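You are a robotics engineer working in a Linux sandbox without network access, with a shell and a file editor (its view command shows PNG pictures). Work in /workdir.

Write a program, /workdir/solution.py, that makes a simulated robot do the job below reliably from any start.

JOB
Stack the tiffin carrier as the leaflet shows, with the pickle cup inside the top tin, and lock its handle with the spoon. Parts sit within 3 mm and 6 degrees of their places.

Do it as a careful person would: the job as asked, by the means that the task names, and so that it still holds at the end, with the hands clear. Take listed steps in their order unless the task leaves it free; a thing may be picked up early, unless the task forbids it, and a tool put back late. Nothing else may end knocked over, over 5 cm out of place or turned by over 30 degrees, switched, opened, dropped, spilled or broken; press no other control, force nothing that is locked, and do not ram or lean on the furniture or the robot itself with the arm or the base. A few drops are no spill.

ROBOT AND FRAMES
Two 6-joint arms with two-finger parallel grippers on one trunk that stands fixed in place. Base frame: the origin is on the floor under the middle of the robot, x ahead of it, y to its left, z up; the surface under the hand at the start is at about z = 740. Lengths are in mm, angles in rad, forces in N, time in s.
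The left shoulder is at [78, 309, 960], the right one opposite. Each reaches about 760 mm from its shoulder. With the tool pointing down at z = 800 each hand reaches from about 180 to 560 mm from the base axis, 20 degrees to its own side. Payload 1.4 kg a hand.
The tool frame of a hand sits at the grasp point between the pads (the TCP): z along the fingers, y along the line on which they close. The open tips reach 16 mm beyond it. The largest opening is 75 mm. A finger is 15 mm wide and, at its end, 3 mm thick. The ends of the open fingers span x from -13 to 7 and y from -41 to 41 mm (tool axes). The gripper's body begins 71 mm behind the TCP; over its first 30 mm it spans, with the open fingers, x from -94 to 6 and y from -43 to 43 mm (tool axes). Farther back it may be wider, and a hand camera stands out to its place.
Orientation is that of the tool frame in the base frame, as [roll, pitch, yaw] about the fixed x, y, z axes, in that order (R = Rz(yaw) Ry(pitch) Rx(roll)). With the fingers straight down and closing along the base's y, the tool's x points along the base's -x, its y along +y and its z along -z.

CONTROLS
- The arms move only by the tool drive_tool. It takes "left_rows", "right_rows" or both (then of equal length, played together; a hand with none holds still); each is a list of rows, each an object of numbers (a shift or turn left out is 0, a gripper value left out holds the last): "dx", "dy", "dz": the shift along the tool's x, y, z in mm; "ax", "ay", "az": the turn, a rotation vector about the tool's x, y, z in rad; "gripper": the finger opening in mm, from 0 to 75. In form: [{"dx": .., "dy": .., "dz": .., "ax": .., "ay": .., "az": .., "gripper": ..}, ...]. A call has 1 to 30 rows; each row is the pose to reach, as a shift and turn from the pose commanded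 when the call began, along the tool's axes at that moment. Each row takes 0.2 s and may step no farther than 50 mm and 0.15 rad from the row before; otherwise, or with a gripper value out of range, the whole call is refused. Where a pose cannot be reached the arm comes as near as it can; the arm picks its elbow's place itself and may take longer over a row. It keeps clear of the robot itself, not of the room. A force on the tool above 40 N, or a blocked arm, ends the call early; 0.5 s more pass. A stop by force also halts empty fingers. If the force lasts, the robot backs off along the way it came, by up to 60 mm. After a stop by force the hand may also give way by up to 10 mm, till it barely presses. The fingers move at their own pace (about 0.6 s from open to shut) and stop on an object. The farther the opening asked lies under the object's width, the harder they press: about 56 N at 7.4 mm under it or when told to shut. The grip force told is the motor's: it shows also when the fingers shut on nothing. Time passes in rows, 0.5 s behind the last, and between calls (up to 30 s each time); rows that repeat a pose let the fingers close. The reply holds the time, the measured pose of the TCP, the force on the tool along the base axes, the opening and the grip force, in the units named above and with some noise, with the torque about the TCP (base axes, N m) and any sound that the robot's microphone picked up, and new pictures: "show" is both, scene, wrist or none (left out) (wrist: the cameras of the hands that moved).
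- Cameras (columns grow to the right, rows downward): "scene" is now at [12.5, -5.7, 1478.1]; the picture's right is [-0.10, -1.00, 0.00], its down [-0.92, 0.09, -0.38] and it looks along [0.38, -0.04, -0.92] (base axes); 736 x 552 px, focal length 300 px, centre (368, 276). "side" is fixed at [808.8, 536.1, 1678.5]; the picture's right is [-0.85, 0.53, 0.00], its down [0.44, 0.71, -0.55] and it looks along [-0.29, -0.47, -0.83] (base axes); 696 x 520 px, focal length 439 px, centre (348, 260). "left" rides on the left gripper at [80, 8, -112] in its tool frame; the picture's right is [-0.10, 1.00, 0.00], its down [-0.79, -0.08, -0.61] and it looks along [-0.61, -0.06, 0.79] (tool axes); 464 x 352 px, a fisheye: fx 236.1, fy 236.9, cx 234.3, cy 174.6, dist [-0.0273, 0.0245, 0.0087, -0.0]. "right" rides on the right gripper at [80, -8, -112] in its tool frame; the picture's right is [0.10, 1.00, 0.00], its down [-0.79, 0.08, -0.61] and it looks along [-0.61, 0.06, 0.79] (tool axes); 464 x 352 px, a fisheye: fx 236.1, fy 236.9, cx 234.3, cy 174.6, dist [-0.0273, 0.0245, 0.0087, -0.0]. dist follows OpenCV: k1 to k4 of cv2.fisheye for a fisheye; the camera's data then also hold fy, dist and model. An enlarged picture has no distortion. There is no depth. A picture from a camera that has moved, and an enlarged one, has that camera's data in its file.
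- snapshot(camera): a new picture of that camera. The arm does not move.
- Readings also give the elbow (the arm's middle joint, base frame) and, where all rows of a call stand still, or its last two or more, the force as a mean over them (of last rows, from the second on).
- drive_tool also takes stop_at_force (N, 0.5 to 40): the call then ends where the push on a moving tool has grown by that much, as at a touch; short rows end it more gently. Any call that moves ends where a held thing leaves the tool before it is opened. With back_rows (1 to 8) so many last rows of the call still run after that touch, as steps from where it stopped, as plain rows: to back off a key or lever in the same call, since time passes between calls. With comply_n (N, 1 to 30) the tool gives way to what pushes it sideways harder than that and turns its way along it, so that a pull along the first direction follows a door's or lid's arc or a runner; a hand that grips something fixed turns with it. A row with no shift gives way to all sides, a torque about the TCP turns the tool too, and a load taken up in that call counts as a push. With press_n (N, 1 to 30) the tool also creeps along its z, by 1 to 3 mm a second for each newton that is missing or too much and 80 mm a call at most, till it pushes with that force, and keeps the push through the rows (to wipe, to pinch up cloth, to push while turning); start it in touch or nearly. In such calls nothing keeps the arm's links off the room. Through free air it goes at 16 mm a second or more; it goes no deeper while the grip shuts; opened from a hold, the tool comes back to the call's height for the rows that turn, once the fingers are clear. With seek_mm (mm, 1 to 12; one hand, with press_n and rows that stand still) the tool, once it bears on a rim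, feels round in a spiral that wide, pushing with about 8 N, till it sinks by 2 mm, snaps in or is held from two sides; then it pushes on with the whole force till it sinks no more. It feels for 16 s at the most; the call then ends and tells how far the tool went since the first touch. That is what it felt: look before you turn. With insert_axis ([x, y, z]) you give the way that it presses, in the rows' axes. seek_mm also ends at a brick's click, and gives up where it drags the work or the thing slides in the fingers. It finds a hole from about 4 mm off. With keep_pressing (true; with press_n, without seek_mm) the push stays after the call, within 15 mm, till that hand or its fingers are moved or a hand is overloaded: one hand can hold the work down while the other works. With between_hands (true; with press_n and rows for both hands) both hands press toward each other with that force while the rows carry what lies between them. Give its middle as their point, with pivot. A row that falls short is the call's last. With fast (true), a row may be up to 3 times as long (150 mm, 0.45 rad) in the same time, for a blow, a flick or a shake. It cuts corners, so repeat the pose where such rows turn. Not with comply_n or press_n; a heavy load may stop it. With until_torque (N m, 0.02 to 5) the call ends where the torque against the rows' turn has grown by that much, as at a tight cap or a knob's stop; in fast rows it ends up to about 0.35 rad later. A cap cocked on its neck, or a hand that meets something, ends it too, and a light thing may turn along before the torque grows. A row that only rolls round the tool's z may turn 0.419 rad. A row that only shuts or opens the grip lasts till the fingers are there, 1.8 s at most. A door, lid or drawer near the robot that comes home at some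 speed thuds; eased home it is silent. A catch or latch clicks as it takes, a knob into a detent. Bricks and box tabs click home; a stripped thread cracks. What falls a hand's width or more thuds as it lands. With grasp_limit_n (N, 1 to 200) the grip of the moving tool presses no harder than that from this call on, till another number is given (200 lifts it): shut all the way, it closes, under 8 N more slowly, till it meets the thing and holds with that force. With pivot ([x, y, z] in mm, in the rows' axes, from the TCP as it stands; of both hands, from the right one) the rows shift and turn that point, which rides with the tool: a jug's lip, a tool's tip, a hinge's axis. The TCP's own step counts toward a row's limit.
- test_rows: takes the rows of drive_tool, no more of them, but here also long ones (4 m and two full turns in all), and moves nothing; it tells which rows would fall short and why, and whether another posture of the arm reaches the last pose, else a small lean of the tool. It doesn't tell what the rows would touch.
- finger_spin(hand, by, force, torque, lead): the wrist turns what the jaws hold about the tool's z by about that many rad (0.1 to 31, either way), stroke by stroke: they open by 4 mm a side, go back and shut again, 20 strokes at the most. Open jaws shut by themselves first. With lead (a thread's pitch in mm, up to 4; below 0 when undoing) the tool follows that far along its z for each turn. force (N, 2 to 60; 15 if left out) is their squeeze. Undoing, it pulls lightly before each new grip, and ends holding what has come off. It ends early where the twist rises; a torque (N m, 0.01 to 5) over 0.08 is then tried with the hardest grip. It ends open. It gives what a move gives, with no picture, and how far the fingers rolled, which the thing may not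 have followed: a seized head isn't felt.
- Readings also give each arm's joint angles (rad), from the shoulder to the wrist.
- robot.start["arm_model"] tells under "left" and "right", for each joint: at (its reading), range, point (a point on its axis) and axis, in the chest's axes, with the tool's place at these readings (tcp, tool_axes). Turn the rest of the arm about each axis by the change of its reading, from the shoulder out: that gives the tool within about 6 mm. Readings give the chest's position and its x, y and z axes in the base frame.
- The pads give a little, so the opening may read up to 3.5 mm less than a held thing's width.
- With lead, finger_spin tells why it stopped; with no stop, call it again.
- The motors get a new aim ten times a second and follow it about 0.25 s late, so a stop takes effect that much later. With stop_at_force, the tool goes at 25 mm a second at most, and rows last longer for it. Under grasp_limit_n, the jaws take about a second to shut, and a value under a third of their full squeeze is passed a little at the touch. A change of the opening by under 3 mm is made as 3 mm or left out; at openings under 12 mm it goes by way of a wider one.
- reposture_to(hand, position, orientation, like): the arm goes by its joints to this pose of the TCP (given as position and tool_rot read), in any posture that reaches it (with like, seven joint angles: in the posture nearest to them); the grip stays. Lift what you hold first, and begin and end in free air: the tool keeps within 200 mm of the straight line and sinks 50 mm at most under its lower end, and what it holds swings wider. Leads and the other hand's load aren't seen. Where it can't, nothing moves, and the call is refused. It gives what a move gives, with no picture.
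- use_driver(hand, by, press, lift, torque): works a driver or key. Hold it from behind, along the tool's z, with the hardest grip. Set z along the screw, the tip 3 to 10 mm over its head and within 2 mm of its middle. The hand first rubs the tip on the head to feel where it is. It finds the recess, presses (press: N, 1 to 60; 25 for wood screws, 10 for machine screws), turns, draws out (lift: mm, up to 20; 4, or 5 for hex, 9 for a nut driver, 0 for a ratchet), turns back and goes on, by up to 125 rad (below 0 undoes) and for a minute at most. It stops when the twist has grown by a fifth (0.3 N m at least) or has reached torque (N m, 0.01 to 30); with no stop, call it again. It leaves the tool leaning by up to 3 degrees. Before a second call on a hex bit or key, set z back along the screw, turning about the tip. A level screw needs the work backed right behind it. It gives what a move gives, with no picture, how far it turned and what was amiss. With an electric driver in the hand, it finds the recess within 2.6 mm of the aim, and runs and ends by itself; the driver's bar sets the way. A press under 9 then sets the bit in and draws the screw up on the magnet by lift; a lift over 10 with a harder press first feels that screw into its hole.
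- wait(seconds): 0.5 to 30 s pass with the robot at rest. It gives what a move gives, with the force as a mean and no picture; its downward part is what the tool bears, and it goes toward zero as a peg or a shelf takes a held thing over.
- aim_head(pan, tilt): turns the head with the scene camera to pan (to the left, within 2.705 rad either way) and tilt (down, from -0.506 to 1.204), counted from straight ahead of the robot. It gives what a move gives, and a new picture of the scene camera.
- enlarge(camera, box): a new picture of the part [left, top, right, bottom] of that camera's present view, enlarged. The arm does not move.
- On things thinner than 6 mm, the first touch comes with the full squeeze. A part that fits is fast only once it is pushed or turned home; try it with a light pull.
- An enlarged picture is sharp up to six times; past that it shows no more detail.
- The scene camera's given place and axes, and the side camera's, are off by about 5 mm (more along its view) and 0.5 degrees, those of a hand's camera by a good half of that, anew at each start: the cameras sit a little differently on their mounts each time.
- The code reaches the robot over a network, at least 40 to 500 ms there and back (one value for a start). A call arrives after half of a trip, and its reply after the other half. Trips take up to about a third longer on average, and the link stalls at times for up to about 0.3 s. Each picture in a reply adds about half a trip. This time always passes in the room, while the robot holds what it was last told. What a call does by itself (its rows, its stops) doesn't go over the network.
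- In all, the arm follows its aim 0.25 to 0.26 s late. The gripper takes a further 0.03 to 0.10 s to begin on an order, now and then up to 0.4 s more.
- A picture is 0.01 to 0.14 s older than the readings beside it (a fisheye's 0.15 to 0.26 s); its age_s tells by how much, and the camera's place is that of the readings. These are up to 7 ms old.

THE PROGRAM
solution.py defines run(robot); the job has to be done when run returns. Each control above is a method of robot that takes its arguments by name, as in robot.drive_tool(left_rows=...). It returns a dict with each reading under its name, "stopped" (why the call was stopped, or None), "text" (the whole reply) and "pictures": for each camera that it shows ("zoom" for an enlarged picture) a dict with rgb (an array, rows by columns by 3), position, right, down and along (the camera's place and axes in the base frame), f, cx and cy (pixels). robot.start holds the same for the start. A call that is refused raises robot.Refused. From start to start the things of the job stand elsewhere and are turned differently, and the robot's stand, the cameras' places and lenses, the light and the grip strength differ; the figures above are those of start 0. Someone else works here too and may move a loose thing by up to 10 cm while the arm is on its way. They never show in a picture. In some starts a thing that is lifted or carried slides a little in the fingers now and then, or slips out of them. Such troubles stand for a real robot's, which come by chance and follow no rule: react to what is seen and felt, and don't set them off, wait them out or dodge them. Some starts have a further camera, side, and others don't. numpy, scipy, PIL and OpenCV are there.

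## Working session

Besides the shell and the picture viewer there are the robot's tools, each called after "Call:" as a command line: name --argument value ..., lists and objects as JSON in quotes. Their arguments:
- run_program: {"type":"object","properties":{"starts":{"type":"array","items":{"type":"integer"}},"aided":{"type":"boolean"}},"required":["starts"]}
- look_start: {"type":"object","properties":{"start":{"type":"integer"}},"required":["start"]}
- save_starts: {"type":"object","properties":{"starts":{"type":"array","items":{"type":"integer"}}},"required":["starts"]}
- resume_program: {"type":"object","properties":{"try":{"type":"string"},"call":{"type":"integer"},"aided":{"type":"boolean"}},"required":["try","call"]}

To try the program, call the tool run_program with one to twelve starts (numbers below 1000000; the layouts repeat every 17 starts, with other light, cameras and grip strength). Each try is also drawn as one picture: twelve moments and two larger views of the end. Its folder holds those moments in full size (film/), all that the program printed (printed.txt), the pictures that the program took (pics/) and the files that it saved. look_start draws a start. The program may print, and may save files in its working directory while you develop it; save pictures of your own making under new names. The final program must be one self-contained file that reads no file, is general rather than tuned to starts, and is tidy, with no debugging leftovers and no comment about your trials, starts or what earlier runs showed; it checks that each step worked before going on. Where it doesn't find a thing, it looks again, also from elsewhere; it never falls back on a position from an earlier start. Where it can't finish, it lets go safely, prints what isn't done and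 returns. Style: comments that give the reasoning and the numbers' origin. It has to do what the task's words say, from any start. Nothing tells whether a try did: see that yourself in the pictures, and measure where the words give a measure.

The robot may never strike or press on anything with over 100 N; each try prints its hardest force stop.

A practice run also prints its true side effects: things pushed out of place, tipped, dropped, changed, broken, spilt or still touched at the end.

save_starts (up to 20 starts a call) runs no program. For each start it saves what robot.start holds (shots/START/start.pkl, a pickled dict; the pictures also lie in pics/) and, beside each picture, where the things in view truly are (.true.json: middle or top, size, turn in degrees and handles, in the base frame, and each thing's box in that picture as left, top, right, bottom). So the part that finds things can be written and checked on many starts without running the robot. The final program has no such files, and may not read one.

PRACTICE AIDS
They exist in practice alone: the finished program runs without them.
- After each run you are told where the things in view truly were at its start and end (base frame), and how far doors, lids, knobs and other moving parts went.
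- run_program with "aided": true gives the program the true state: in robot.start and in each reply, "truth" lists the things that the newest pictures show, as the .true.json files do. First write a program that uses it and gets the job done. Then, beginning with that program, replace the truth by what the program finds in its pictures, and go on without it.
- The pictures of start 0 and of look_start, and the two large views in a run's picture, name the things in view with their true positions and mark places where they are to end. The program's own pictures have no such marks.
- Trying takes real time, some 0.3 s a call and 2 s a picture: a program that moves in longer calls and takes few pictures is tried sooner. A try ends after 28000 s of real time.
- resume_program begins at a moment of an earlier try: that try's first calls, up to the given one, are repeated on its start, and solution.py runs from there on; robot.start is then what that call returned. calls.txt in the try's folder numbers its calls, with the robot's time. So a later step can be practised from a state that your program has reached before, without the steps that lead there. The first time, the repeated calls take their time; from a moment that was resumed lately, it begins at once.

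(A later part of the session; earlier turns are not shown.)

```bash
cd /workdir && sed -n 1,300p src/60_job.py
```

```text
# --------------------------------------------------------------------- job

# Ways to a goal are lists of stops: a shift from the goal, in its axes, and the mm allowed there.
ON_TO_TABLE = [(48 * Z, np.inf), (14 * Z, 2.5)]

# Held by its shank, the spoon goes in till the fingers near the handle, 58 mm short of home.
# Its tip comes over the handle's end 93 mm before that, and to the first post 82 mm before.
THREADED = pose((58, 0, 1.2))  # from its seat, in the middle of the window
THREADING = [(140 * X + 6 * Z, np.inf), (101 * X + 2 * Z, 1.0), (86 * X, 0.7), (75 * X, 1.3),
             (58 * X, 1.8), (30 * X, 2.5), (0 * X, 2.5)]
# In the frame's axes, where the left hand looks on meanwhile: beyond the stack, so that it
# hides nothing from the head, and sees the shank against the table, 70 degrees further round.
WITNESS = pose((-66, 87, 280), tool_axes(-20 * DEG, 44 * DEG, 25 * DEG))


def way_down(kind, z):
    """The way to a seat at height z in the frame."""
    clear = POST_TOP - z  # how high the part must be held to pass over the posts
    if kind == "lid":
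        # It passes the posts by under 2 mm, so it comes in between them from the far side,
        # where its round edge finds the gap. Its plug is 18 mm deep, and tight for the last 8.
        return [(62 * Y + 48 * Z, np.inf), (26 * Y + 26 * Z, 2.0), (23 * Z, 1.0), (12 * Z, 2.5)]
    if kind == "tin":  # its foot passes the posts' tips, then its lugs, 29 mm up, take them
        stops = [(clear + 28, np.inf), (clear + 6, 0.9), (clear - 18, 1.5),
                 *[(h, 2.0) for h in np.arange(clear - 55, 25, -50)], (9, 1.5)]
    elif kind == "cup":
        stops = [(clear + 12, np.inf), (50, 2.0), (22, 1.2), (5, 0.8)]
    else:
        stops = [(clear + 28, np.inf), (clear + 5, 0.8), (clear - 8, 1.8), (6, 1.8)]
    return [(height * Z, slack) for height, slack in stops]


class Move:
    """One way to bring a part to a goal, and what it costs; its stops are in the base axes."""

    def __init__(self, cost=np.inf, part=None, hand=None, grasp=None, goal=None):
        self.cost, self.part, self.hand, self.grasp, self.goal = cost, part, hand, grasp, goal
        self.stops, self.stacking = ON_TO_TABLE, False

    @property
    def lift(self):
        """How far the part is first raised; one that sits badly goes back to its first stop."""
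        if self.stacking and self.part.distance(self.goal) < 40:
            return Z * (self.stops[0][0][2] + self.goal[2, 3] - self.part.place[2, 3])
        return Z * (48 if self.part.kind == "frame" else 30)  # the heavy frame sags

    def has_route(self, solids):
        tool = self.grasp.tool
        return route(self.hand, shifted(self.part.place @ tool, self.lift),
                     shifted(self.goal @ tool, self.stops[0][0]),
                     laden_balls(self.grasp.width, self.part.kind, inv(tool)), solids) is not None


def cheapest(moves):
    return min(moves, key=lambda move: move.cost, default=Move())


class Job:
    def __init__(self, robot):
        self.rig = Rig(robot)
        self.arms = self.rig.arms
        self.bench = Bench(self.rig)
        self.site = None
        self.presses = 0  # on the lid now in work
        self.tried = []  # the grasps used on this layer; a retry rather takes another

    # Planning

    def arrivals(self, kind, goal, solids, stops):
        """For each hand and family of grasps: (cost, grasp) for setting a part down at goal."""
        entry = np.array([goal[:3, :3] @ shift for shift, _ in stops])
        watched = shifted(goal, entry[1])
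        # The share of its edges that the gripper may well hide from the head camera.
        bearable = {"lid": 0.55, "cup": 1.0}.get(kind, 0.4)

        def further_cost(grasp):
            bodies = [apply(watched @ grasp.tool, body) for body in gripper_bodies(grasp.width)]
            drawn = Drawn(kind, watched, self.bench.plan.view, bodies)
            hidden = (1 - len(drawn.pixels) / drawn.total) / bearable
            return grasp.cost + hidden**4 if hidden < 1.25 else np.inf

        return {(hand, family): found for hand in self.arms for family, found
                in best_by_family(hand, kind, goal, solids, entry, further_cost).items()}

    def direct_moves(self, part, goal, arrivals, solids):
        """The moves to goal in a single grasp, best first."""
        moves = []
        for hand in self.arms:
            for family, (cost, grasp) in best_by_family(hand, part.kind, part.place, solids).items():
                if (hand, family) in arrivals:
                    more, twin = arrivals[hand, family]
                    more += 1.5 * self.tried.count((part.kind, hand, family))
                    moves.append(Move(cost + more, part, hand, grasp,
                                      goal @ twin.tool @ inv(grasp.tool)))
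        return sorted(moves, key=lambda move: move.cost)

    def move_aside(self, part, site, onward):
        """The best move to a free spot; onward(place) is the cost of going on from there."""
        bench = self.bench
        solids = bench.solids(part)
        hands = [hand for hand in self.arms if best_by_family(hand, part.kind, part.place, solids)]

        def awkwardness(spot):  # an arm is most at ease about 330 mm ahead of its foot
            return min((norm(spot - ARM_FOOT[hand] * [1, 0.8, 0] - [330, 0, TABLE])
                        for hand in hands), default=0)

        spots, best = [], Move()
        for spot in sorted(bench.free_spots(part, site), key=awkwardness):
            if len(spots) >= 8 or best.cost < 4 + 2 * len(spots):
                break
            if all(norm(spot - other) > 60 for other in spots):
                spots.append(spot)
                for yaw in [0] if part.kind in ROUND else np.arange(-180, 0, 30) * DEG:
                    goal = level(spot, yaw) @ (OFF_REST if part.kind == "spoon" else np.eye(4))
                    arrivals = self.arrivals(part.kind, goal, solids, ON_TO_TABLE)
                    move = cheapest(self.direct_moves(part, goal, arrivals, solids))
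                    if move.cost < best.cost:
                        move.cost += onward(goal)
                    if move.cost < best.cost and move.has_route(solids):
                        best = move
        return best

    def move_toward(self, part, goal, stops):
        """The move to goal, or to a spot where the part can be taken anew if that is easier."""
        solids = self.bench.solids(part)
        arrivals = self.arrivals(part.kind, goal, solids, stops)
        direct = Move()
        for move in self.direct_moves(part, goal, arrivals, solids)[:12]:
            move.stops = [(goal[:3, :3] @ shift, slack) for shift, slack in stops]
            move.stacking = stops is not ON_TO_TABLE
            if move.has_route(solids):
                direct = move
                break
        if direct.cost < 10:
            return direct
        detour = self.move_aside(part, goal, lambda place: 3 + cheapest(self.direct_moves(
            Part(part.kind, place), goal, arrivals, solids)).cost)
        return cheapest([direct, detour])

    def blockers(self, site):
        """Loose parts so near the site that the frame, or later the hand, would lack room."""
        room = {"tin": 150, "lid": 140, "cup": 125, "handle": 165, "spoon": 0}
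        return [part for part in self.bench.loose if part.distance(site) < room[part.kind]]

    def choose_site(self):
        """Where to stack: in reach of both hands, with the posts square to the head's sight.

        The camera judges depth worst, and that way the posts' tapered tips forgive the most.
        """
        bench = self.bench
        spoons = [solid for spoon in bench.parts_of("spoon")
                  for solid in part_solids("spoon", spoon.place)]

        def cost(site):
            x, y, _ = foot = site[:3, 3]
            low, high = (min(solid.distance(foot + Z * z) for solid in bench.fixtures)
                         for z in (15, 200))
            # For a spoon close to the robot's plate, the hand has to lean toward the stack.
            lacking = max([110 - low, 0] + [np.interp(spoon.place[0, 3], (205, 245), (178, 110))
                                            - spoon.distance(foot + Z * 15) for spoon in spoons])
            reach = np.hypot(x - 60, abs(y) + 300)  # of the farther arm
            return ((max(reach - 410, 0) / 22) ** 2 + (max(350 - x, 0) / 20) ** 2
                    + (lacking / 27) ** 4 + (max(200 - high, 0) / 15) ** 2
                    + 2.5 * len(self.blockers(site)))

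        return min((bench.facing_head(np.array([x, y, TABLE]))
                    for x in range(320, 500, 10) for y in range(-140, 141, 10)), key=cost)

    # Looking

    def edge_on(self, arm, part):
        """Whether a strong lean has brought the hand's camera down to the plane of the rim."""
        sight = self.rig.camera(arm.hand)[:3, 3] - apply(part.place, Z[None] * HEIGHT["tin"])[0]
        return part.kind == "tin" and unit(sight) @ part.place[:3, 2] < np.sin(8 * DEG)

    def sight_part(self, arm, part, span, model=None):
        """Learns from the hand's camera where the tool truly is against a standing part."""
        if self.edge_on(arm, part):
            return
        hiding = arm.bodies(fingers_only=True)
        if arm.load:
            hiding.append(Part(arm.load.kind, arm.tool @ arm.load.in_hand).body)
        view = self.rig.enlarged(arm.hand, part.body, span / 2 + 4)
        fit = locate(model or part.kind, part.place, view, span,
                     riders=self.bench.hiders(part), bodies=hiding)
        if not (fit.good and arm.seen_at(part.place @ inv(fit.place) @ arm.tool)):
            raise Setback(f"the {part.kind} isn't where it was")

    def sight_load(self, arm):
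        """Learns from the hand's camera how the load sits in the fingers."""
        load = arm.load
        if arm.opening < load.grasp.width / 2:
            raise Setback(f"the {load.kind} has slipped out")
        part = Part(load.kind, arm.tool @ load.in_hand)
        if not self.edge_on(arm, part):
            view = self.rig.enlarged(arm.hand, part.body, 10)
            fit = locate(part.kind, part.place, view, 14, turn=14 * DEG,
                         bodies=arm.bodies(fingers_only=True))
            if fit.good:
                load.in_hand = inv(arm.tool) @ fit.place

    def watch(self, arm, arrived, stacking):
        """Learns where the load truly is, and the frame if stacking.

        On arrival the tool may be some centimetres off; after that it strays but little.
        """
        load, bench = arm.load, self.bench
        span, spread = (32, spreads(20, 6, 4, 5)) if arrived else (10, spreads(10, 2.5, 1.5, 3))
        # The head camera judges the height and tilt of small parts poorly. Past the cup and the
        # handle, the hand's own camera sees the stack; the spoon has the other hand as a witness.
        by_hand = stacking and load.kind in ("cup", "handle")
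        witnessed = stacking and load.kind == "spoon"
        if arrived or by_hand:
            self.sight_load(arm)
        if by_hand:
            if load.kind == "cup":
                self.sight_part(arm, bench.stack[-1], span)
                return
            self.sight_part(arm, bench.stack[-1], span, "lid on tin")
            spread = spreads(10, 0.8, 0.4, 5)
        part = Part(load.kind, arm.tool @ load.in_hand)
        points = np.vstack([part.body, bench.frame.body]) if stacking else part.body
        view = self.rig.enlarged("scene", points, span)
        riders = [apply(inv(part.place), body) for body in arm.bodies()]
        # With a post behind the hand, a search for the frame's turn would go astray.
        fit = locate(part.kind, part.place, view, span, spread,
                     0 if part.kind == "frame" else 8 * DEG, riders + bench.hiders(part))
        if witnessed and fit.good:
            fit = self.witness(fit.place, view, riders, arrived)
        if not (fit.good and arm.seen_at(fit.place @ inv(load.in_hand))):
            if arrived:
                raise Setback(f"the {load.kind} isn't seen in the hand")
            self.watch(arm, True, stacking)  # it may have slid in the fingers
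        elif stacking:
            hands = [body for each in self.arms.values() for body in each.bodies()]
            fit = locate("frame", bench.frame.place, view, 8, spreads(4, 0.01, 0.001, 0.6), 0,
                         bench.hiders(bench.frame), hands + [Part(load.kind, fit.place).body])
            if fit.share > 0.6 and fit.seen > 0.15:
                bench.frame.place = fit.place
            elif arrived and fit.share < 0.4:
                raise Setback("the frame isn't where it was")

    def post_witness(self):
        """Brings the left hand's camera to the stack, and learns its pose from the handle."""
        arm, bench = self.arms["left"], self.bench
        arm.travel(bench.frame.place @ WITNESS, bench.solids(), 75)
        self.sight_part(arm, bench.stack[-1], 36)

    def witness(self, place, head_view, riders, unsure):
        """The spoon's pose by the head's view and the left hand's together."""
        spoon = Part("spoon", place)
        bodies = [apply(place, body) for body in riders + self.bench.hiders(spoon)]
        view = self.rig.enlarged("left", spoon.body, 25 if unsure else 12)
        fingers = self.arms["left"].bodies(fingers_only=True)
        return triangulate("spoon", place, [(head_view, bodies), (view, bodies + fingers)],
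                           15 if unsure else 6, spreads(20, 10, 5, 5, roll=6 if unsure else 0.05))

    # Handling

    def park(self, arm):
        """Takes the arm out of the head camera's sight, but not beyond the table's edge."""
        side = np.sign(ARM_FOOT[arm.hand][1])
        edge = abs(self.bench.table[3 if side > 0 else 2])
        swing = side * np.arcsin(np.clip((edge - 335) / 304, 0.2, 0.9))
        tool = pose(ARM_FOOT[arm.hand] + rot(Z * swing) @ (200, 0, 30), tool_axes(swing, 0))
        if apart(arm.tool, tool) > 25:
            arm.travel(tool, self.bench.solids())

    def close_on(self, move, squeeze=200):
        """Comes down on the part by the hand's camera, and grips it."""
        arm, part, grasp = self.arms[move.hand], move.part, move.grasp
        self.tried.append((part.kind, move.hand, grasp.family))
        first, over, around = part.place @ grasp.tool @ grasp.way_in
        arm.travel(first, self.bench.solids(), grasp.opening)
        self.bench.forget(part)  # whatever happens now, it will have to be looked for anew
        self.sight_part(arm, part, 36)
        reading = arm.reading_for(around)
        plate, balls = ROBOT[0], moved_balls(reading, gripper_balls(grasp.opening))
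        if np.any(plate.distance(balls[:, :3]) < balls[:, 3]):
            # The robot keeps off its plate by the readings, so plan round where they put it.
            self.bench.fixtures.append(Solid(around @ inv(reading) @ plate.place, 0 * Z, plate.half))
            raise Setback("the robot's plate is in the way")
        for stop, slack in ((over, 2.0), (around, 1.2)):
            for _ in range(4):
                arm.glide(stop, slack=slack, loose=0 * Z)
                self.sight_part(arm, part, 10)
                if apart(arm.tool, stop) < 1.3 * slack:
                    break
            if apart(arm.tool, stop) > 3 * slack:
                raise Setback(f"the fingers don't get round the {part.kind}")
        arm.grip(0, grasp_limit_n=squeeze)
        if not grasp.width / 2 < arm.opening < grasp.width + 4:
            arm.grip(grasp.opening)
            raise Setback(f"the fingers missed the {part.kind}")
        arm.load = Load(part.kind, grasp, part.place, arm.reading_for(around))
        return arm

    def guide(self, arm, goal, stops, stacking):
```

```bash
cd /workdir && sed -n 300,560p src/60_job.py; cat tools/lg.sh tools/sub.py tools/show.py tools/lib.py tools/state.py tools/resume.py mk.sh
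```

```text
    def guide(self, arm, goal, stops, stacking):
        """Brings the load through its stops, looking and correcting at each.

        Returns the goal, which goes with the frame if that is nudged on the way.
        """
        load, frame = arm.load, self.bench.frame
        stood = frame.place
        # What counts is the end that goes in first, across the way that it goes.
        spoon = load.kind == "spoon"
        lead, way = pose(-100 * X * spoon), goal[:3, 0] if spoon else Z
        for index, (shift, slack) in enumerate(stops):
            stop = inv(stood) @ shifted(goal, shift)
            for _ in range(4):
                arm.glide(frame.place @ stop @ inv(load.in_hand), 7, slack * (1 - 0.35 * spoon), way)
                self.watch(arm, False, stacking)
                miss = apart(arm.tool @ load.in_hand @ lead, frame.place @ stop @ lead, way)
                # Once it is lined up, a wide miss means that it is caught, and mustn't be forced.
                caught = index > 0 and miss > 5.5 or frame.distance(stood) > 9
                if miss < 1.3 * slack or caught:
                    break
            if miss > 3 * slack or caught:
                raise Setback(f"the {load.kind} doesn't line up with its place")
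        return frame.place @ inv(stood) @ goal

    def carry(self, move):
        """Takes the part to its goal and lets it go there."""
        kind, stacking = move.part.kind, move.stacking
        arm = self.close_on(move, 20 if kind == "cup" else 200)  # the thin cup would give
        load, (arrival, _) = arm.load, move.stops[0]
        arm.glide(shifted(arm.tool, move.lift))
        self.sight_load(arm)
        arm.travel(shifted(move.goal, arrival) @ inv(load.in_hand), self.bench.solids(move.part))
        if kind == "spoon" and stacking:
            self.post_witness()
        self.watch(arm, True, stacking)
        outside = shifted(move.goal, arrival) @ inv(load.in_hand)
        if kind == "spoon" and stacking:
            load.way_out = outside
            self.guide(arm, move.goal, move.stops[1:], stacking)
            self.let_go(arm)
            return
        goal = self.guide(arm, move.goal, move.stops[1:], stacking)
        arm.glide(shifted(goal, -2.5 * Z) @ inv(load.in_hand), stride=4)
        if stacking and kind == "lid":
            self.press_lid(arm)
        self.let_go(arm, outside)
        if not stacking:
            move.part.place = move.goal
            if kind != "frame":
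                self.bench.loose.append(move.part)

    def press_lid(self, arm):
        """A lid takes up to 25 N; the joints' friction may add to that, so a retry is harder."""
        self.presses += 1
        arm.load.origin = None  # pulling it out now would lift the tin with it
        arm.press_down(27 if self.presses == 1 else 35)

    def let_go(self, arm, away=None):
        grasp, arm.load = arm.load.grasp, None
        arm.grip(grasp.opening)
        arm.glide(shifted(arm.tool @ grasp.way_in[1], 8 * Z), 15)
        if away is not None and away[2, 3] > arm.tool[2, 3]:
            arm.glide(away, 20)

    # The steps

    def prepare(self):
        for arm in self.arms.values():
            sure = arm.measure_mount()
            self.park(arm)
            if not sure:
                arm.measure_mount()
        self.bench.first_survey()
        self.search("spoon")  # it bears on the site
        self.site = self.choose_site()

    def set_out_frame(self):
        """One move toward having the frame stand on the site; tells if it already does."""
        site, frame = self.site, self.bench.frame
        shift, turn = offset(site, frame.place)
        if norm(shift) < 20 and norm(turn) < 12 * DEG:
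            return True
        moves = [self.move_aside(part, site, lambda place: 0) for part in self.blockers(site)]
        move = cheapest(moves or [self.move_toward(frame, site, ON_TO_TABLE)])
        if move.part is None:
            raise Setback("no way to move the frame into reach")
        self.carry(move)
        return False

    def search(self, kind):
        """The loose parts of a kind. The hands look for any that the head can't see."""
        self.bench.find_loose()
        for hand, y in (("right", -40), ("left", 190), ("right", -300), ("left", 450)):
            if not self.bench.parts_of(kind):
                arm = self.arms[hand]
                arm.travel(pose((255, y, 985), tool_axes(0, -10 * DEG)), self.bench.solids(), 75)
                self.bench.find_under(hand, kind)
                self.park(arm)
        return self.bench.parts_of(kind)

    def add_layer(self, tried):
        """One move toward having the next layer seated; tells if it already is."""
        bench = self.bench
        kind, z = LAYERS[len(bench.layers)]
        top = bench.next_layer() if tried else None
        if top and bench.accept(top):
            self.presses, self.tried = 0, []
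            return True
        parts = [top] if top else self.search(kind)
        if not top and not bench.layers and not self.set_out_frame():
            return False
        seat, stops = bench.seat(), way_down(kind, z)
        move = cheapest(self.move_toward(part, seat, stops) for part in parts)
        if move.part is None:
            raise Setback(f"no {kind} is in view and in reach")
        if top and kind == "lid" and top.place[2, 3] < seat[2, 3] + 11 and tilt_of(top.place) < 5 * DEG:
            arm = self.close_on(move)  # it is in the tin, but not home
            self.press_lid(arm)
            self.let_go(arm, shifted(arm.tool, seat[:3, :3] @ stops[0][0]))
        else:
            self.carry(move)
        return False

    def lock(self, tried):
        """One move toward having the spoon through both posts; tells if it already is."""
        bench = self.bench
        spoon, seat = tried and bench.spoon_in_posts(), bench.spoon_seat()
        if spoon:
            (along, across, _), turn = offset(np.eye(4), inv(seat) @ spoon.place)
            # The windows leave it 1.3 mm of play to each side.
            if abs(along) < 1.3 and abs(across) < 2.2 and norm(turn[1:]) < 2.5 * DEG:
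                return True
            self.slide_home(spoon, seat)
            return False
        move = cheapest(self.move_toward(spoon, seat @ THREADED, THREADING)
                        for spoon in self.search("spoon"))
        if move.part is None:
            raise Setback("the spoon isn't in view and in reach")
        self.carry(move)
        return False

    def slide_home(self, spoon, seat):
        """Steers the spoon into the second post, pinching its bowl so lightly that it pivots."""
        self.post_witness()
        fit = self.witness(spoon.place, self.rig.enlarged("scene", spoon.body, 12), [], True)
        spoon.place = fit.place
        move = cheapest(Move(cost, spoon, "right", grasp, seat) for cost, grasp in best_by_family(
            "right", "bowl", spoon.place, self.bench.solids(), None, lambda g: g.cost).values())
        if move.part is None or not fit.good:
            raise Setback("the spoon's bowl isn't in view and in reach")
        arm = self.close_on(move, 8)
        arm.load.origin = None
        self.sight_load(arm)
        self.watch(arm, False, True)
        post = POST_X - SPOON_SEAT[0, 3]
        roll = np.arctan2(spoon.place[2, 1], spoon.place[2, 2])
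        righted = pose(-post * X, rot(X * np.clip(0, roll - 0.3, roll + 0.3)))

        def lying():
            return inv(self.bench.spoon_seat()) @ arm.tool @ arm.load.in_hand

        # It rides on the first sill like a lever. Once it lies level, that sill's height is
        # known; then its tip is aimed at the second window, which it meets 23 mm short of home.
        sill = 0.0
        for stops in ([(55, 2.2)], [(29, 0.8), (16, 1.6), (0, 1.6)]):
            goal = (self.bench.spoon_seat()
                    @ pose((post, 0, sill), rot(Y * (1 - sill) / (2 * POST_X))) @ righted)
            self.guide(arm, goal, [(short * goal[:3, 0], slack) for short, slack in stops
                                   if short < lying()[0, 3] + 9], True)
            here = lying()
            sill = np.clip(here[2, 3] + here[2, 0] * (post - here[0, 3]), -1.5, 1.5)
        for _ in range(3):
            short = lying()[0, 3]
            if abs(short) < 0.7:
                break
            arm.glide(shifted(arm.tool, -short * seat[:3, 0]), slack=0.5, loose=0 * Z)
            self.watch(arm, False, True)
        self.let_go(arm)

    def recover(self):
        """Sets down whatever is held where it came from, and frees the hands."""
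        for arm in self.arms.values():
            load = arm.load
            if load and (load.origin is None or arm.opening < load.grasp.width / 2):
                arm.load = None
                arm.grip(load.grasp.opening)
            elif load and load.way_out is not None:
                arm.glide(load.way_out)
            safe = TABLE + POST_TOP + (55 if arm.load else 25)
            if arm.tool[2, 3] < safe or not arm.aim_is_sure:
                near = bool(self.bench.frame) and self.bench.frame.distance(arm.tool) < 130
                arm.rise_to(max(safe * near, arm.tool[2, 3] + (15 if near else 45)))
            if arm.load:
                tool = load.origin @ inv(load.in_hand)
                frame = self.bench.frame if load.kind == "frame" else None
                arm.travel(shifted(tool, Z * 45), self.bench.solids(frame))
                arm.shift, arm.skew = offset(load.origin_reading, load.origin @ load.grasp.tool)
                arm.glide(shifted(tool, Z * (30 if frame else 12)), slack=1.0)
                arm.follow([arm.reading_for(shifted(tool, -Z * 2))], 5, stop_at_force=15)
                self.let_go(arm)
                arm.rise_to(arm.tool[2, 3] + 30)

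    def achieve(self, step):
        """Repeats a step, with a new look before each move, till it finds itself done."""
        setbacks, upset = 0, False
        for tries in range(16):
            try:
                if upset:
                    self.recover()
                    upset = False
                if tries:
                    for arm in self.arms.values():
                        self.park(arm)
                    self.bench.find_frame()
                if step(tries > 0):
                    return
            except (Setback, self.rig.robot.Refused) as setback:
                setbacks, upset = setbacks + 1, True
                if setbacks == 7:
                    raise
                print("Trying again:", setback)
        raise Setback("too many tries")

    def finish(self):
        while len(self.bench.layers) < len(LAYERS):
            self.achieve(self.add_layer)
        self.achieve(self.lock)

    def give_up(self):
        """Frees and parks the hands. What can't be put back is lowered till it stands."""
        troubles = (Setback, self.rig.robot.Refused)
        with contextlib.suppress(*troubles):
            self.recover()
        for arm in self.arms.values():
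            with contextlib.suppress(*troubles):
                if arm.load:
                    down = shifted(arm.reading, Z * (TABLE - arm.tool[2, 3]))
                    arm.follow([between(arm.reading, down, share)
                                for share in np.linspace(0.1, 1, 10)], 5, stop_at_force=12)
                    self.let_go(arm)
                self.park(arm)


def run(robot):
    job = None
    try:
        job = Job(robot)
        job.prepare()
        job.finish()
    except (Setback, robot.Refused) as setback:
        if job:
            job.give_up()
        left = [kind for kind, _ in LAYERS[len(job.bench.layers) if job else 0:]] + ["spoon"]
        print(f"Not done, as {setback}. Still to go on: {', '.join(left)}.")
#!/bin/bash
# lg.sh RUN n0 n1 : compact log lines
python3 - "$@" <<'P'
import sys,re,glob
f=glob.glob('/workdir/runs/%s*'%sys.argv[1]);f=min(f,key=len)+'/log.txt';a,b=int(sys.argv[2]),int(sys.argv[3]);n=0
for l in open(f):
    m=re.match(r'\s*(?:TAKE|grip|SEATED\?|!!|force)?\s*(\d+) ',l)
    if m: n=int(m.group(1))
    if a<=n<=b: print(re.sub(r'\.(?=[ \]])','',re.sub(r' +',' ',l.rstrip())).replace('[ ','[').replace(' ]',']').replace('-0 ','0 ').replace('-0]','0]')[:190])
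P
def sub(f,a,b):
    f='/workdir/'+f;s=open(f).read(); assert s.count(a)==1,(f,a,s.count(a)); open(f,'w').write(s.replace(a,b))
def cut(f,a,b,new):
    """replace from the start of a up to (not including) the start of b"""
    f='/workdir/'+f;s=open(f).read(); assert s.count(a)==1,(f,a,s.count(a)); i=s.index(a); j=s.index(b,i) if b else len(s); open(f,'w').write(s[:i]+new+s[j:])
# show.py RUN cols width n n n ... : overlays of logged fits -> view/a.png
exec(open('/workdir/tools/lib.py').read())
d,L=logs(sys.argv[1]);ims=[]
for n in map(int,sys.argv[4:]):
    im=None
    for e in L:
        if e['n']==n and 'fit' in e:
            v=logview(d,e);B=hid(e,e['fit']);im=overlay(v,e['kind'],e['fit'],B,im=im,col=(0,255,255))
            for b in B: cv2.polylines(im,[cv2.convexHull(np.clip(v.project(b),-9999,9999).astype(np.int32))],True,(200,120,60),1)
    if im is None: im=cv2.imread(picfile(d,n))
    cv2.putText(im,str(n),(4,22),0,.8,(0,255,0),2);ims.append(im)
mont(ims,'view/a.png',int(sys.argv[2]),int(sys.argv[3]))
import pickle,json,time,glob,sys,os
os.chdir('/workdir')
for f in sorted(glob.glob('src/[1-3]*.py')): exec(compile(open(f).read(),f,'exec'))
np.set_printoptions(precision=1,suppress=True,linewidth=190)
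sys.path.insert(0,'tools')
from mont import mont
def load(f):
    j=json.load(open(f[:-4]+'.json'));j['rgb']=cv2.imread(f)[...,::-1].copy();return j
def view_of(f):
    p=load(f);return View(p,camera_place(p))
def overlay(view,kind,place,bodies=(),im=None,k=1,col=(0,255,0)):
    if im is None:
        im=np.clip(view.rgb[...,::-1]*1.2,0,255).astype(np.uint8).copy()
        if k!=1: im=cv2.resize(im,None,fx=k,fy=k,interpolation=cv2.INTER_CUBIC)
    d=Drawn(kind,place,view,bodies)
    for p,a in zip(d.pixels,d.along):
        q=lambda x:tuple(np.rint(((x+.5)*k-.5)*16).astype(int).tolist())
        cv2.line(im,q(p-a*.6),q(p+a*.6),col,1,cv2.LINE_AA,4)
    return im
def cal(kind):
    return [(P,View(load(f),C),f) for k,P,f,C in pickle.load(open('tools/cal.pkl','rb')) if k==kind]
FLAT=(50,50,.01,1e-4,1e-4,.3)
def crop(im,view,pts,k=1,m=10):
    p=view.project(pts)*k;a=np.maximum(p.min(0)-m,0).astype(int);b=(p.max(0)+m).astype(int);return im[a[1]:b[1],a[0]:b[0]]
def sharp_score(kind,C,spread=FLAT):
    s=0
    for P,v,*b in C:
        b=b[0] if b and not isinstance(b[0],str) else []
        fit=refine(kind,P,[(v,b)],spread,(1.6,1.0,.8));d=Drawn(kind,fit.place,v,b);sc=v.scale_at(d.points.mean(0))
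        o,h=find_steps(v,d,1.2*sc);s+=np.mean((h>0)/(1+(o/sc/.3)**2))
    return s/len(C)
def tune(kind,make,p,C,spread=FLAT,steps=(.6,.3,.15)):
    def ev(p):
        EDGES[kind]=lambda eye:make(eye,**p);return sharp_score(kind,C,spread)
    best=ev(p);print(round(best,3))
    for st in steps:
        for rep in range(3):
            ch=False
            for k in p:
                for sg in(1,-1):
                    moved=False
                    while True:
                        q={**p,k:round(p[k]+sg*st,2)};e=ev(q)
                        if e>best+1e-4: best,p,ch,moved=e,q,True,True
                        else: break
                    if moved: break
            if not ch: break
    print(round(best,3),p);ev(p);return p
def logs(run):
    d=glob.glob('runs/%s*'%run)[0];return d,pickle.load(open(d+'/log.pkl','rb'))
def logview(d,e): return View(load('%s/pics/%03d_zoom.png'%(d,e['n'])),e['cam'])
def hid(e,P): return [apply(P,b) for b in e['k'].get('riders',())]+list(e['k'].get('bodies',()))
def plot(series,w=600,h=450,title=''):
    im=np.full((h,w,3),255,np.uint8);A=np.vstack([np.c_[x,y] for x,y in series]);lo,hi=A.min(0),A.max(0);hi=hi+1e-9
    f=lambda p:(((p-lo)/(hi-lo)*[w-60,50-h])+[45,h-25]).astype(np.int32)
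    for ax in(0,1):
        st=10**np.floor(np.log10((hi-lo)[ax]/2));st*=1 if (hi-lo)[ax]/st<10 else 2
        for g in np.arange(np.ceil(lo[ax]/st)*st,hi[ax],st):
            a,b=lo.copy(),hi.copy();a[ax]=b[ax]=g;cv2.line(im,f(a),f(b),(220,220,220));cv2.putText(im,'%g'%round(g,4),f(a)+([-8,15] if ax==0 else [-40,4]),0,.4,(0,0,0))
    for (x,y),c in zip(series,itertools.cycle([(200,0,0),(0,150,0),(0,0,220),(0,150,200),(150,0,150)])):
        P=f(np.c_[x,y]);cv2.polylines(im,[P],False,c,1,cv2.LINE_AA)
        for p in P: cv2.circle(im,p,2,c,-1)
    cv2.putText(im,title,(60,16),0,.5,(0,0,0));return im
def picfile(d,n):
    C=[l.split() for l in open(d+'/calls.txt')];C=[int(c[0]) for c in C if c[3] in('enlarge','snapshot','aim_head')]
    F=sorted((f for f in glob.glob(d+'/pics/*.png') if '/000_' not in f),key=lambda f:int(f.split('/')[-1].split('_')[0]));return F[C.index(n)-len(C)]
def logview(d,e): return View(load(picfile(d,e['n'])),e['cam'])
exec(open('/workdir/tools/lib.py').read())
for f in sorted(glob.glob('src/[4-9]*.py')): exec(compile(open(f).read(),f,'exec'))
_h=open('dev/hooks.py').read();exec(_h[_h.index('def thaw'):_h.index('for _n in')])
def state(run,n):
    d=glob.glob('runs/%s*'%run)[0];S=pickle.load(open(d+'/states.pkl','rb'));k=max(k for k in S if k<=n)
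    j=thaw(pickle.loads(S[k]),{})
    C=[l.split() for l in open(d+'/calls.txt')];m=max(int(c[0]) for c in C if c[3]=='snapshot' and int(c[0])<=n)
    j.bench.plan=Plan(View(load(picfile(d,m)),j.rig.head));return j
# resume.py RUN CALL [exp.py] : builds solution.py to go on from a saved job state
import sys,glob,pickle,base64,os
d=glob.glob('/workdir/runs/%s*'%sys.argv[1])[0];S=pickle.load(open(d+'/states.pkl','rb'));n=int(sys.argv[2])
if n not in S: sys.exit('states at %s'%sorted(S))
open('/workdir/exp/res.py','w').write('BLOB, BLOB_N = %r, %d\ndef _run(robot):\n    job = revive(robot, BLOB, BLOB_N)\n    go_on(job)\ndef go_on(job): job.finish()\n'%(base64.b64encode(S[n]),n))
os.system('/workdir/mk.sh exp/res.py '+' '.join(sys.argv[3:]))
#!/bin/bash
# mk.sh [extra dev files]: solution.py = src + dev hooks (+extras); mk.sh final: src only
cd /workdir
if [ "$1" = final ]; then cat src/*.py > solution.py; else cat src/*.py dev/hooks.py "$@" > solution.py; fi
python3 -c "import solution"
```

```bash
cd /workdir && ls runs | tail -12 && tools/lg.sh 034_start4 470 600 | cut -c1-170
```

```text
031_start10
032_start10
033_start10
034_start0
034_start13
034_start15
034_start2
034_start4
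034_start6
034_start8
034_start9
035_start8
 470 sight_part lid on tin 0.90/0.52 [380.1 4.1 875.2] t3.6 y-89 d[-1.3 7.2 7] r[3.5 -0.8 0] F[-2 -1 -3]
 471 watch handle 0.84/0.52 [383 -10.1 936.3] t2.5 y92 d[-0.2 -0.2 0.7] r[0 0.1 0.7] F[-2 -1 -3] T 383 -16 935 y-88 t2
 471 watch frame 0.79/0.37 [380.6 -3.4 740.1] t0.1 y-89 d[-0.1 -0.1 0] r[0 0 -0.2] F[-2 -1 -3] T 380 -10 740 y-89 t0
 476 sight_load handle 0.82/0.79 [381.8 -4.9 923.8] t0.1 y91 d[0 -0.1 0.1] r[0 0 0] F[0 0 1] T 381 -11 922 y-89 t0
 in hand off [2.1 -0.4 4.1] [0.2 -0.9 -0.1]
 477 sight_part lid on tin 0.90/0.54 [381.4 -3.9 869.5] t0.2 y-89 d[0.1 -0.8 1.3] r[-0.1 0.2 0] F[0 0 1]
 478 watch handle 0.89/0.55 [381.3 -4.2 923.2] t0.2 y91 d[-0.2 -0.1 0.7] r[-0.1 0.1 0] F[0 0 1] T 381 -11 922 y-89 t0
 478 watch frame 0.83/0.38 [380.7 -3.4 740.1] t0.1 y-89 d[0.1 0 0] r[0 0 0] F[0 0 1] T 380 -10 740 y-89 t0
 480 sight_load handle 0.81/0.77 [381.5 -3.8 911.3] t0.4 y91 d[0 0 0] r[-0.2 -0.1 0] F[1 0 1] T 381 -10 911 y-89 t0
 in hand off [2.1 -0.4 4.1] [0.2 -0.7 -0.2]
 481 sight_part lid on tin 0.88/0.49 [380.8 -3.2 868.6] t0.2 y-89 d[-0.6 0 0.3] r[-0.2 0.1 0] F[1 0 1]
 482 watch handle 0.92/0.57 [381.6 -4 911.6] t0.4 y91 d[-0.4 -0.1 0.7] r[-0.1 0.1 0] F[1 0 1] T 381 -10 911 y-89 t0
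 482 watch frame 0.82/0.35 [380.7 -3.4 740.1] t0.1 y-89 d[0 0 0] r[0 0 0] F[1 0 1] T 380 -10 740 y-89 t0
 484 sight_load handle 0.77/0.74 [381.1 -3.4 895] t0.2 y91 d[0 0 0.1] r[0 -0.1 0] F[1 0 2] T 380 -10 894 y-89 t0
 in hand off [2.1 -0.4 4] [0.3 -0.7 -0.2]
 485 sight_part lid on tin 0.95/0.51 [381.1 -3.5 869.1] t0.1 y-89 d[-0.2 -0.4 0.9] r[-0.1 0 0] F[1 0 2]
 486 watch handle 0.88/0.55 [380.8 -3.1 894.6] t0.1 y91 d[-0.5 0 0.5] r[-0.1 0.2 0.2] F[1 0 2] T 380 -10 894 y-89 t0
 486 watch frame 0.84/0.34 [380.7 -3.4 740.1] t0.1 y-89 d[0 0 0] r[0 0 0] F[1 0 2] T 380 -10 740 y-89 t0
 grip 488 75 -> 75.0 shift [2.3 0.5 -5.9] skew [-3.5 0.9 1] sag [7.5 8.5 -1.9 -3.8 -6.9 -4.7] F [0.3 -0.1 1.9]
 492 examine frame 0.83/0.55 [380.7 -3.4 740.2] t0.1 y-89 d[-0.1 0 0.1] r[0 0 0.2] F[2 -1 2] T 380 -10 740 y-89 t0
 493 examine handle 0.87/0.87 [380 -3.2 890.1] t2.0 y-89 d[-0.9 0.2 1.8] r[0.1 1.8 0.2] F[2 -1 2] T 381 -10 888 y-89 t0
SEATED? 493 7 handle [-0.9 0.2 1.8] [0.1 1.8 0.2]
 -> True
TAKE 494 t=917 spoon right [199.1 -94.2 761] -> [382.6 -81.4 898.9] lean 20 cost 1.7 -7.5
 496 sight_part spoon 0.80/0.80 [194.2 -86.6 767.6] t15.2 y-89 d[-5 7.7 6.6] r[3 0.2 -1.4] F[3 1 -1] T 198 -99 761 y-88 t15
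 500 sight_part spoon 0.81/0.81 [197.9 -93.5 761.9] t15.0 y-87 d[-1.2 0.7 0.9] r[0.1 0 0.1] F[-2 -1 0] T 198 -99 761 y-88 t15
 504 sight_part spoon 0.86/0.86 [198.8 -93.6 760.9] t14.5 y-88 d[-0.3 0.6 -0.1] r[0.3 0.5 0] F[-1 0 -1] T 198 -99 761 y-88 t15
 grip 505 0 -> 3.4 shift [7.1 -5.3 -5] skew [-3.4 -0.7 1.2] sag [8.8 13.4 -2 -9.1 -4.7 -9.3] F [-0.7 -0.7 1]
 507 sight_load spoon 0.95/0.45 [202.4 -91.3 789.2] t22.1 y-90 d[1.4 3.3 -2.2] r[2.1 -6.8 -2.9] F[0 0 -2] T 199 -97 790 y-88 t24
 in hand off [-2.5 -2.1 2.8] [7.2 -2.5 -0.2]
 510 sight_part handle 0.73/0.73 [383.6 -20.1 897.1] t4.5 y-92 d[2.5 -16.9 8.8] r[-2.4 -3.8 -2.8] F[-3 1 -1] T 381 -10 888 y-89 t0
 511 sight_load spoon 0.96/0.46 [387.6 -221.6 909.1] t24.7 y-89 d[1.1 -1.4 4] r[1.2 -1.8 -0.3] F[-3 1 -1] T 384 -222 906 y-85 t24
 in hand off [-2.4 -2.1 -1.6] [9 -3.6 -0.7]
 512 watch spoon 0.88/0.78 [382 -214.7 913] t25.5 y-84 d[-5.6 6.9 3.9] r[-3.8 -1.1 4.6] F[-3 1 -1] T 384 -222 906 y-85 t24
 513 stereo spoon 0.65/0.55 [385.9 -217.7 907.3] t27.6 y-85 d[3.8 -3.1 -5.7] r[0.1 -2.1 -0.1] F[-3 1 -1] T 384 -222 906 y-85 t24
 tip [94.7 -6.9 5.8] bowl [273.1 6.2 12.7] rot [27.7 -1.1 4.6] agree 0.56
 513 watch frame 0.83/0.55 [380.6 -3.4 740.2] t0.1 y-89 d[-0.1 0 0] r[0 0 0] F[-3 1 -1] T 380 -10 740 y-89 t0
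 518 watch spoon 0.79/0.71 [383.5 -181.7 901.8] t21.7 y-89 d[-0.9 0.2 2] r[-1 0.6 -0.7] F[0 0 -1] T 383 -188 899 y-89 t19
 519 stereo spoon 0.74/0.56 [384.9 -183.4 899.7] t21.7 y-89 d[1.4 -1.7 -2.1] r[1 0 0.6] F[0 0 -1] T 383 -188 899 y-89 t19
 tip [60.1 0.3 2.1] bowl [239.1 0.4 2] rot [21.8 0 0] agree 0.76
 519 watch frame 0.82/0.55 [380.6 -3.3 740.2] t0.1 y-89 d[0.1 0 0] r[0 0 0] F[0 0 -1] T 380 -10 740 y-89 t0
 522 watch spoon 0.79/0.71 [382.3 -165.6 900.5] t22.2 y-89 d[-1.8 1.8 1.7] r[-1.2 0.2 -0.6] F[-2 -1 -2] T 382 -172 897 y-89 t20
 523 stereo spoon 0.72/0.52 [383.9 -167.4 898.1] t22.2 y-89 d[1.6 -1.8 -2.3] r[1 0 0.6] F[-2 -1 -2] T 382 -172 897 y-89 t20
 tip [44 -0.9 0.4] bowl [223 0 0.6] rot [22.3 0 0.3] agree 0.73
 523 watch frame 0.78/0.52 [380.6 -3.4 740.2] t0.1 y-89 d[0 -0.1 0] r[0 0 0.1] F[-2 -1 -2] T 380 -10 740 y-89 t0
 527 watch spoon 0.77/0.70 [383 -166 901.6] t22.5 y-90 d[-1.4 2 2] r[-1 0 -0.7] F[0 0 0] T 382 -172 899 y-89 t21
 528 stereo spoon 0.74/0.53 [384 -167.4 900.1] t22.5 y-89 d[1.1 -1.5 -1.6] r[1 0 0.7] F[0 0 0] T 382 -172 899 y-89 t21
 tip [44 -0.2 2.6] bowl [223 -0.5 2.3] rot [22.6 0.1 -0.1] agree 0.78
 528 watch frame 0.81/0.55 [380.6 -3.4 740.2] t0.1 y-89 d[0 0 0] r[0 0 0] F[0 0 0] T 380 -10 740 y-89 t0
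 530 watch spoon 0.78/0.70 [382.9 -165.5 900.7] t22.5 y-89 d[-1.7 1.8 1.8] r[-1 0.1 -0.5] F[1 0 -1] T 382 -172 898 y-89 t21
 531 stereo spoon 0.74/0.53 [384.2 -167.1 898.6] t22.5 y-89 d[1.4 -1.6 -2] r[0.9 0 0.5] F[1 0 -1] T 382 -172 898 y-89 t21
 tip [43.7 -0.1 1] bowl [222.7 -0.2 0.9] rot [22.6 0 0] agree 0.78
 531 watch frame 0.79/0.53 [380.6 -3.4 740.2] t0.1 y-89 d[0 0 0] r[0 0 0] F[1 0 -1] T 380 -10 740 y-89 t0
 534 watch spoon 0.78/0.70 [383.7 -155.7 900.9] t22.6 y-89 d[-1 1 2] r[-0.8 -0.1 -0.6] F[1 1 -1] T 383 -162 898 y-89 t21
 535 stereo spoon 0.74/0.51 [385.1 -157.2 898.8] t22.5 y-89 d[1.4 -1.5 -2.1] r[0.8 0 0.5] F[1 1 -1] T 383 -162 898 y-89 t21
 tip [33.8 0.9 1] bowl [212.8 0.9 1.3] rot [22.7 -0.1 0] agree 0.73
 535 watch frame 0.81/0.54 [380.6 -3.4 740.2] t0.1 y-89 d[0 0 0] r[0 0 0] F[1 1 -1] T 380 -10 740 y-89 t0
 538 watch spoon 0.81/0.71 [382.3 -138.3 901.6] t22.5 y-89 d[-1.5 1.2 2.1] r[-1 -0.2 -0.6] F[-4 -1 -2] T 382 -145 898 y-89 t21
 539 stereo spoon 0.72/0.47 [383.7 -139.6 899.5] t22.5 y-89 d[1.4 -1.3 -2] r[0.8 0 0.5] F[-4 -1 -2] T 382 -145 898 y-89 t21
 tip [16.2 0 1] bowl [195.2 -0.4 2.6] rot [22.6 -0.5 0] agree 0.64
 539 watch frame 0.84/0.55 [380.6 -3.4 740.2] t0.1 y-89 d[0 0 0] r[0 0 0] F[-4 -1 -2] T 380 -10 740 y-89 t0
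 541 watch spoon 0.86/0.71 [382.4 -112.9 901.6] t23.1 y-89 d[-0.8 -0.8 1.7] r[-1 -0.3 -0.8] F[-4 -1 -1] T 382 -119 898 y-89 t21
 542 stereo spoon 0.72/0.49 [383.9 -114.2 899.4] t23.0 y-89 d[1.5 -1.2 -2.2] r[0.8 0 0.5] F[-4 -1 -1] T 382 -119 898 y-89 t21
 tip [-9.3 0.9 0.8] bowl [169.7 0.3 2.5] rot [23.2 -0.6 -0.1] agree 0.51
 542 watch frame 0.79/0.52 [380.7 -3.3 740.2] t0.1 y-89 d[0 0.1 0] r[0 0 0] F[-4 -1 -1] T 380 -10 740 y-89 t0
 545 watch spoon 0.89/0.72 [380.4 -79.9 901.5] t22.7 y-89 d[-1.8 1.4 1.8] r[-0.9 -0.2 -0.5] F[1 0 0] T 381 -86 898 y-89 t21
 546 stereo spoon 0.00/0.00 [380.4 -79.9 901.5] t22.7 y-89 d[0 0 0] r[0 0 0] F[1 0 0] T 381 -86 898 y-89 t21
 tip [-43.5 -1.5 2.3] bowl [135.5 -2.8 5.1] rot [22.8 -1 -0.3] agree 0.10
 547 sight_load spoon 0.95/0.44 [382.3 -81.5 900.1] t23.4 y-89 d[0 -0.1 0.3] r[0.1 -0.8 0] F[1 0 0] T 381 -86 898 y-89 t21
 in hand off [-2.4 -2 -2] [9.8 -3.7 -1]
 548 watch spoon 0.86/0.69 [380.2 -79.8 901.7] t23.4 y-89 d[-2 1.6 1.6] r[-1.1 -0.1 -0.6] F[1 0 0] T 381 -86 898 y-89 t21
 549 stereo spoon 0.68/0.46 [382.2 -81.6 898.8] t26.2 y-88 d[1.9 -1.7 -2.9] r[1.8 -2.7 1.1] F[1 0 0] T 381 -86 898 y-89 t21
 tip [-41.8 -1.3 2.2] bowl [137.2 0.2 0.3] rot [26.3 0.7 0.3] agree 0.46
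 549 watch frame 0.78/0.48 [380.6 -3.4 740.2] t0.1 y-89 d[0 0 0] r[0 0 0] F[1 0 0] T 380 -10 740 y-89 t0
 551 watch spoon 0.86/0.71 [382.9 -80.1 900.4] t22.2 y-89 d[-0.7 2.3 1] r[-0.9 0.5 -0.1] F[-5 -1 -2] T 382 -86 899 y-89 t18
 552 stereo spoon 0.74/0.46 [382.9 -80.6 900.4] t22.2 y-88 d[0 -0.4 0] r[0.8 0 0.5] F[-5 -1 -2] T 382 -86 899 y-89 t18
 tip [-42.8 -0.9 2.3] bowl [136.2 1.5 3] rot [22.3 -0.1 0.8] agree 0.55
 552 watch frame 0.75/0.46 [380.7 -3.4 740.2] t0.1 y-89 d[0.1 0 0] r[0 0 0.1] F[-5 -1 -2] T 380 -10 740 y-89 t0
 grip 553 15 -> 14.6 shift [1.2 1.8 -2.9] skew [-5.1 -5.3 5.1] sag [6.7 4.6 4.9 -6.7 -5.3 -13.5] F [0 0.6 0.3]
 557 examine frame 0.81/0.54 [380.7 -3.4 740.3] t0.1 y-89 d[0 0 0.1] r[0 0 0] F[0 1 -1] T 380 -10 740 y-89 t0
 558 spoon_in_posts spoon 0.00/0.00 [381.4 -23.5 897.8] t15.1 y-89 d[0 0 0] r[0 0 0] F[0 1 -1] T 381 -87 888 y-88 t30
 558 spoon_in_posts spoon 0.00/0.00 [381.4 -23.5 897.8] t14.9 y-89 d[0 0 0] r[0 0 0] F[0 1 -1] T 381 -87 888 y-88 t30
 558 spoon_in_posts spoon 0.00/0.00 [382.1 -53.5 897.8] t15.1 y-89 d[0 0 0] r[0 0 0] F[0 1 -1] T 381 -87 888 y-88 t30
 558 spoon_in_posts spoon 0.00/0.00 [382.1 -53.5 897.8] t14.9 y-89 d[0 0 0] r[0 0 0] F[0 1 -1] T 381 -87 888 y-88 t30
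 559 spoon_in_posts spoon 0.32/0.29 [379.7 -69.3 894.6] t24.7 y-93 d[-3 9 0] r[-0.7 3.8 -2.8] F[0 1 -1] T 381 -87 888 y-88 t30
 559 spoon_in_posts spoon 0.00/0.00 [382.6 -78.3 894.6] t22.2 y-89 d[0 0 0] r[0 0 0] F[0 1 -1] T 381 -87 888 y-88 t30
 559 spoon_in_posts spoon 0.40/0.36 [385.2 -78.2 885.9] t25.7 y-95 d[1.9 28.8 0] r[-0.7 5.2 -4.8] F[0 1 -1] T 381 -87 888 y-88 t30
 559 spoon_in_posts spoon 0.34/0.30 [381 -93.3 885.9] t20.7 y-95 d[-2.3 13.7 0] r[0.7 3.2 -4.8] F[0 1 -1] T 381 -87 888 y-88 t30
 561 examine spoon 0.27/0.27 [472.5 -109.1 744.5] t1.0 y-105 d[-3 -6.9 0] r[0 0 -0.4] F[0 1 -1] T 381 -87 888 y-88 t30
 562 examine spoon 0.12/0.12 [379.8 -723.7 744.5] t1.0 y-178 d[-0.6 1.6 0] r[0 0 -0.3] F[0 1 -1] T 381 -87 888 y-88 t30
 563 examine spoon 0.23/0.23 [636.5 80.2 744.5] t1.0 y-90 d[-1.7 -1.8 0] r[0 0 -0.1] F[0 1 -1] T 381 -87 888 y-88 t30
 564 examine spoon 0.31/0.31 [719.2 -575.7 744.5] t1.0 y94 d[-4.9 5.4 0] r[0 0 1.9] F[0 1 -1] T 381 -87 888 y-88 t30
 567 examine spoon 0.32/0.32 [508.1 -71.3 739.4] t18.0 y63 d[5.5 2.6 -5.1] r[4.4 17.6 -2.5] F[-1 -3 -1] T 381 -87 888 y-88 t30
 568 examine spoon 0.30/0.30 [144 146.1 749.6] t6.7 y89 d[5.4 -34.1 5.1] r[5.7 -0.7 -4] F[-1 -3 -1] T 381 -87 888 y-88 t30
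 569 examine spoon 0.33/0.33 [767.2 490.2 743.3] t0.4 y33 d[-30.3 -16.3 -1.2] r[-0.7 0.4 2.9] F[-1 -3 -1] T 381 -87 888 y-88 t30
 573 examine spoon 0.34/0.34 [573.1 620.9 745] t2.2 y-177 d[-11.3 -9.4 0.5] r[1.5 0.7 0.8] F[2 0 0] T 381 -87 888 y-88 t30
 574 examine spoon 0.25/0.25 [661.1 115.9 744.3] t4.2 y-86 d[-5 0.6 -0.2] r[-0.3 4.1 -1] F[2 0 0] T 381 -87 888 y-88 t30
 575 examine spoon 0.25/0.25 [430.3 617.5 745] t1.8 y-1 d[-28.6 -9.7 0.5] r[0 -0.8 -3.2] F[2 0 0] T 381 -87 888 y-88 t30
 579 examine spoon 0.31/0.31 [532.5 119.3 743.8] t2.8 y76 d[-1.6 2.2 -0.7] r[1.8 0.6 1.3] F[0 0 -1] T 381 -87 888 y-88 t30
 580 examine spoon 0.05/0.05 [458.2 -724.6 742.2] t6.9 y174 d[-16.2 40.5 -2.3] r[2.5 5.4 18.8] F[0 0 -1] T 381 -87 888 y-88 t30
 581 examine spoon 0.31/0.31 [157.4 -69 749.1] t7.8 y88 d[3.1 -0.8 4.6] r[6.6 -1.8 -1.8] F[0 0 -1] T 381 -87 888 y-88 t30
 585 examine spoon 0.34/0.34 [884.9 -232 748.3] t9.5 y-41 d[48.8 -40 3.8] r[5.8 8.7 -3.9] F[-2 -1 -2] T 381 -87 888 y-88 t30
 586 examine spoon 0.30/0.30 [301.3 677.6 744.9] t0.8 y-179 d[27.5 -6.7 0.4] r[0.1 -0.2 1.1] F[-2 -1 -2] T 381 -87 888 y-88 t30
 587 examine spoon 0.31/0.31 [156.3 542.6 760.2] t3.4 y-91 d[5 -0.4 15.7] r[4.4 -0.1 1] F[-2 -1 -2] T 381 -87 888 y-88 t30
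588 Trying again: the spoon isn't in view and in reach
 589 examine frame 0.84/0.56 [380.6 -3.4 740.4] t0.1 y-89 d[0 0 0.1] r[0 0 0] F[2 2 2] T 380 -10 740 y-89 t0
 590 spoon_in_posts spoon 0.16/0.14 [373.7 -46.3 897.9] t16.3 y-90 d[-7.7 -22.9 0] r[-0.7 1.2 -1.7] F[2 2 2] T 381 -87 888 y-88 t30
 590 spoon_in_posts spoon 0.00/0.00 [381.4 -23.5 897.9] t14.9 y-89 d[0 0 0] r[0 0 0] F[2 2 2] T 381 -87 888 y-88 t30
 590 spoon_in_posts spoon 0.00/0.00 [382 -53.5 897.8] t15.1 y-89 d[0 0 0] r[0 0 0] F[2 2 2] T 381 -87 888 y-88 t30
 590 spoon_in_posts spoon 0.20/0.18 [367.8 -72.5 897.8] t14.9 y-92 d[-14.2 -19 0] r[0.7 -0.1 -3.5] F[2 2 2] T 381 -87 888 y-88 t30
 591 spoon_in_posts spoon 0.33/0.30 [379.7 -69.5 894.6] t24.8 y-93 d[-2.9 8.8 0] r[-0.7 3.9 -2.9] F[2 2 2] T 381 -87 888 y-88 t30
 591 spoon_in_posts spoon 0.00/0.00 [382.6 -78.3 894.6] t22.2 y-89 d[0 0 0] r[0 0 0] F[2 2 2] T 381 -87 888 y-88 t30
 591 spoon_in_posts spoon 0.42/0.38 [385 -78.4 886] t25.7 y-95 d[1.8 28.6 0] r[-0.7 5.1 -4.8] F[2 2 2] T 381 -87 888 y-88 t30
 591 spoon_in_posts spoon 0.41/0.36 [383.4 -86.5 886] t18.2 y-95 d[0.2 20.5 0] r[0.7 8.4 -3.8] F[2 2 2] T 381 -87 888 y-88 t30
 593 examine spoon 0.27/0.27 [474.4 -101.1 744.5] t1.0 y-108 d[-1.1 1.1 0] r[0 0 -0.7] F[2 2 2] T 381 -87 888 y-88 t30
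 594 examine spoon 0.23/0.23 [636.5 80.2 744.5] t1.0 y-90 d[-1.7 -1.8 0] r[0 0 -0.1] F[2 2 2] T 381 -87 888 y-88 t30
 595 examine spoon 0.33/0.33 [436.5 -719.4 744.5] t1.0 y180 d[-8.3 5.9 0] r[0 0 -3] F[2 2 2] T 381 -87 888 y-88 t30
 596 examine spoon 0.30/0.30 [719.2 -575.9 744.5] t1.0 y94 d[-4.9 5.2 0] r[0 0 1.9] F[2 2 2] T 381 -87 888 y-88 t30
 599 examine spoon 0.30/0.30 [507.4 -67.9 742.1] t3.5 y62 d[4.8 5.9 -2.4] r[-3.4 2.9 -2.7] F[-3 -3 -1] T 381 -87 888 y-88 t30
 600 examine spoon 0.31/0.31 [143.1 195.4 740.7] t4.1 y90 d[4.5 15 -3.8] r[-2.4 -3.9 -2.7] F[-3 -3 -1] T 381 -87 888 y-88 t30
```

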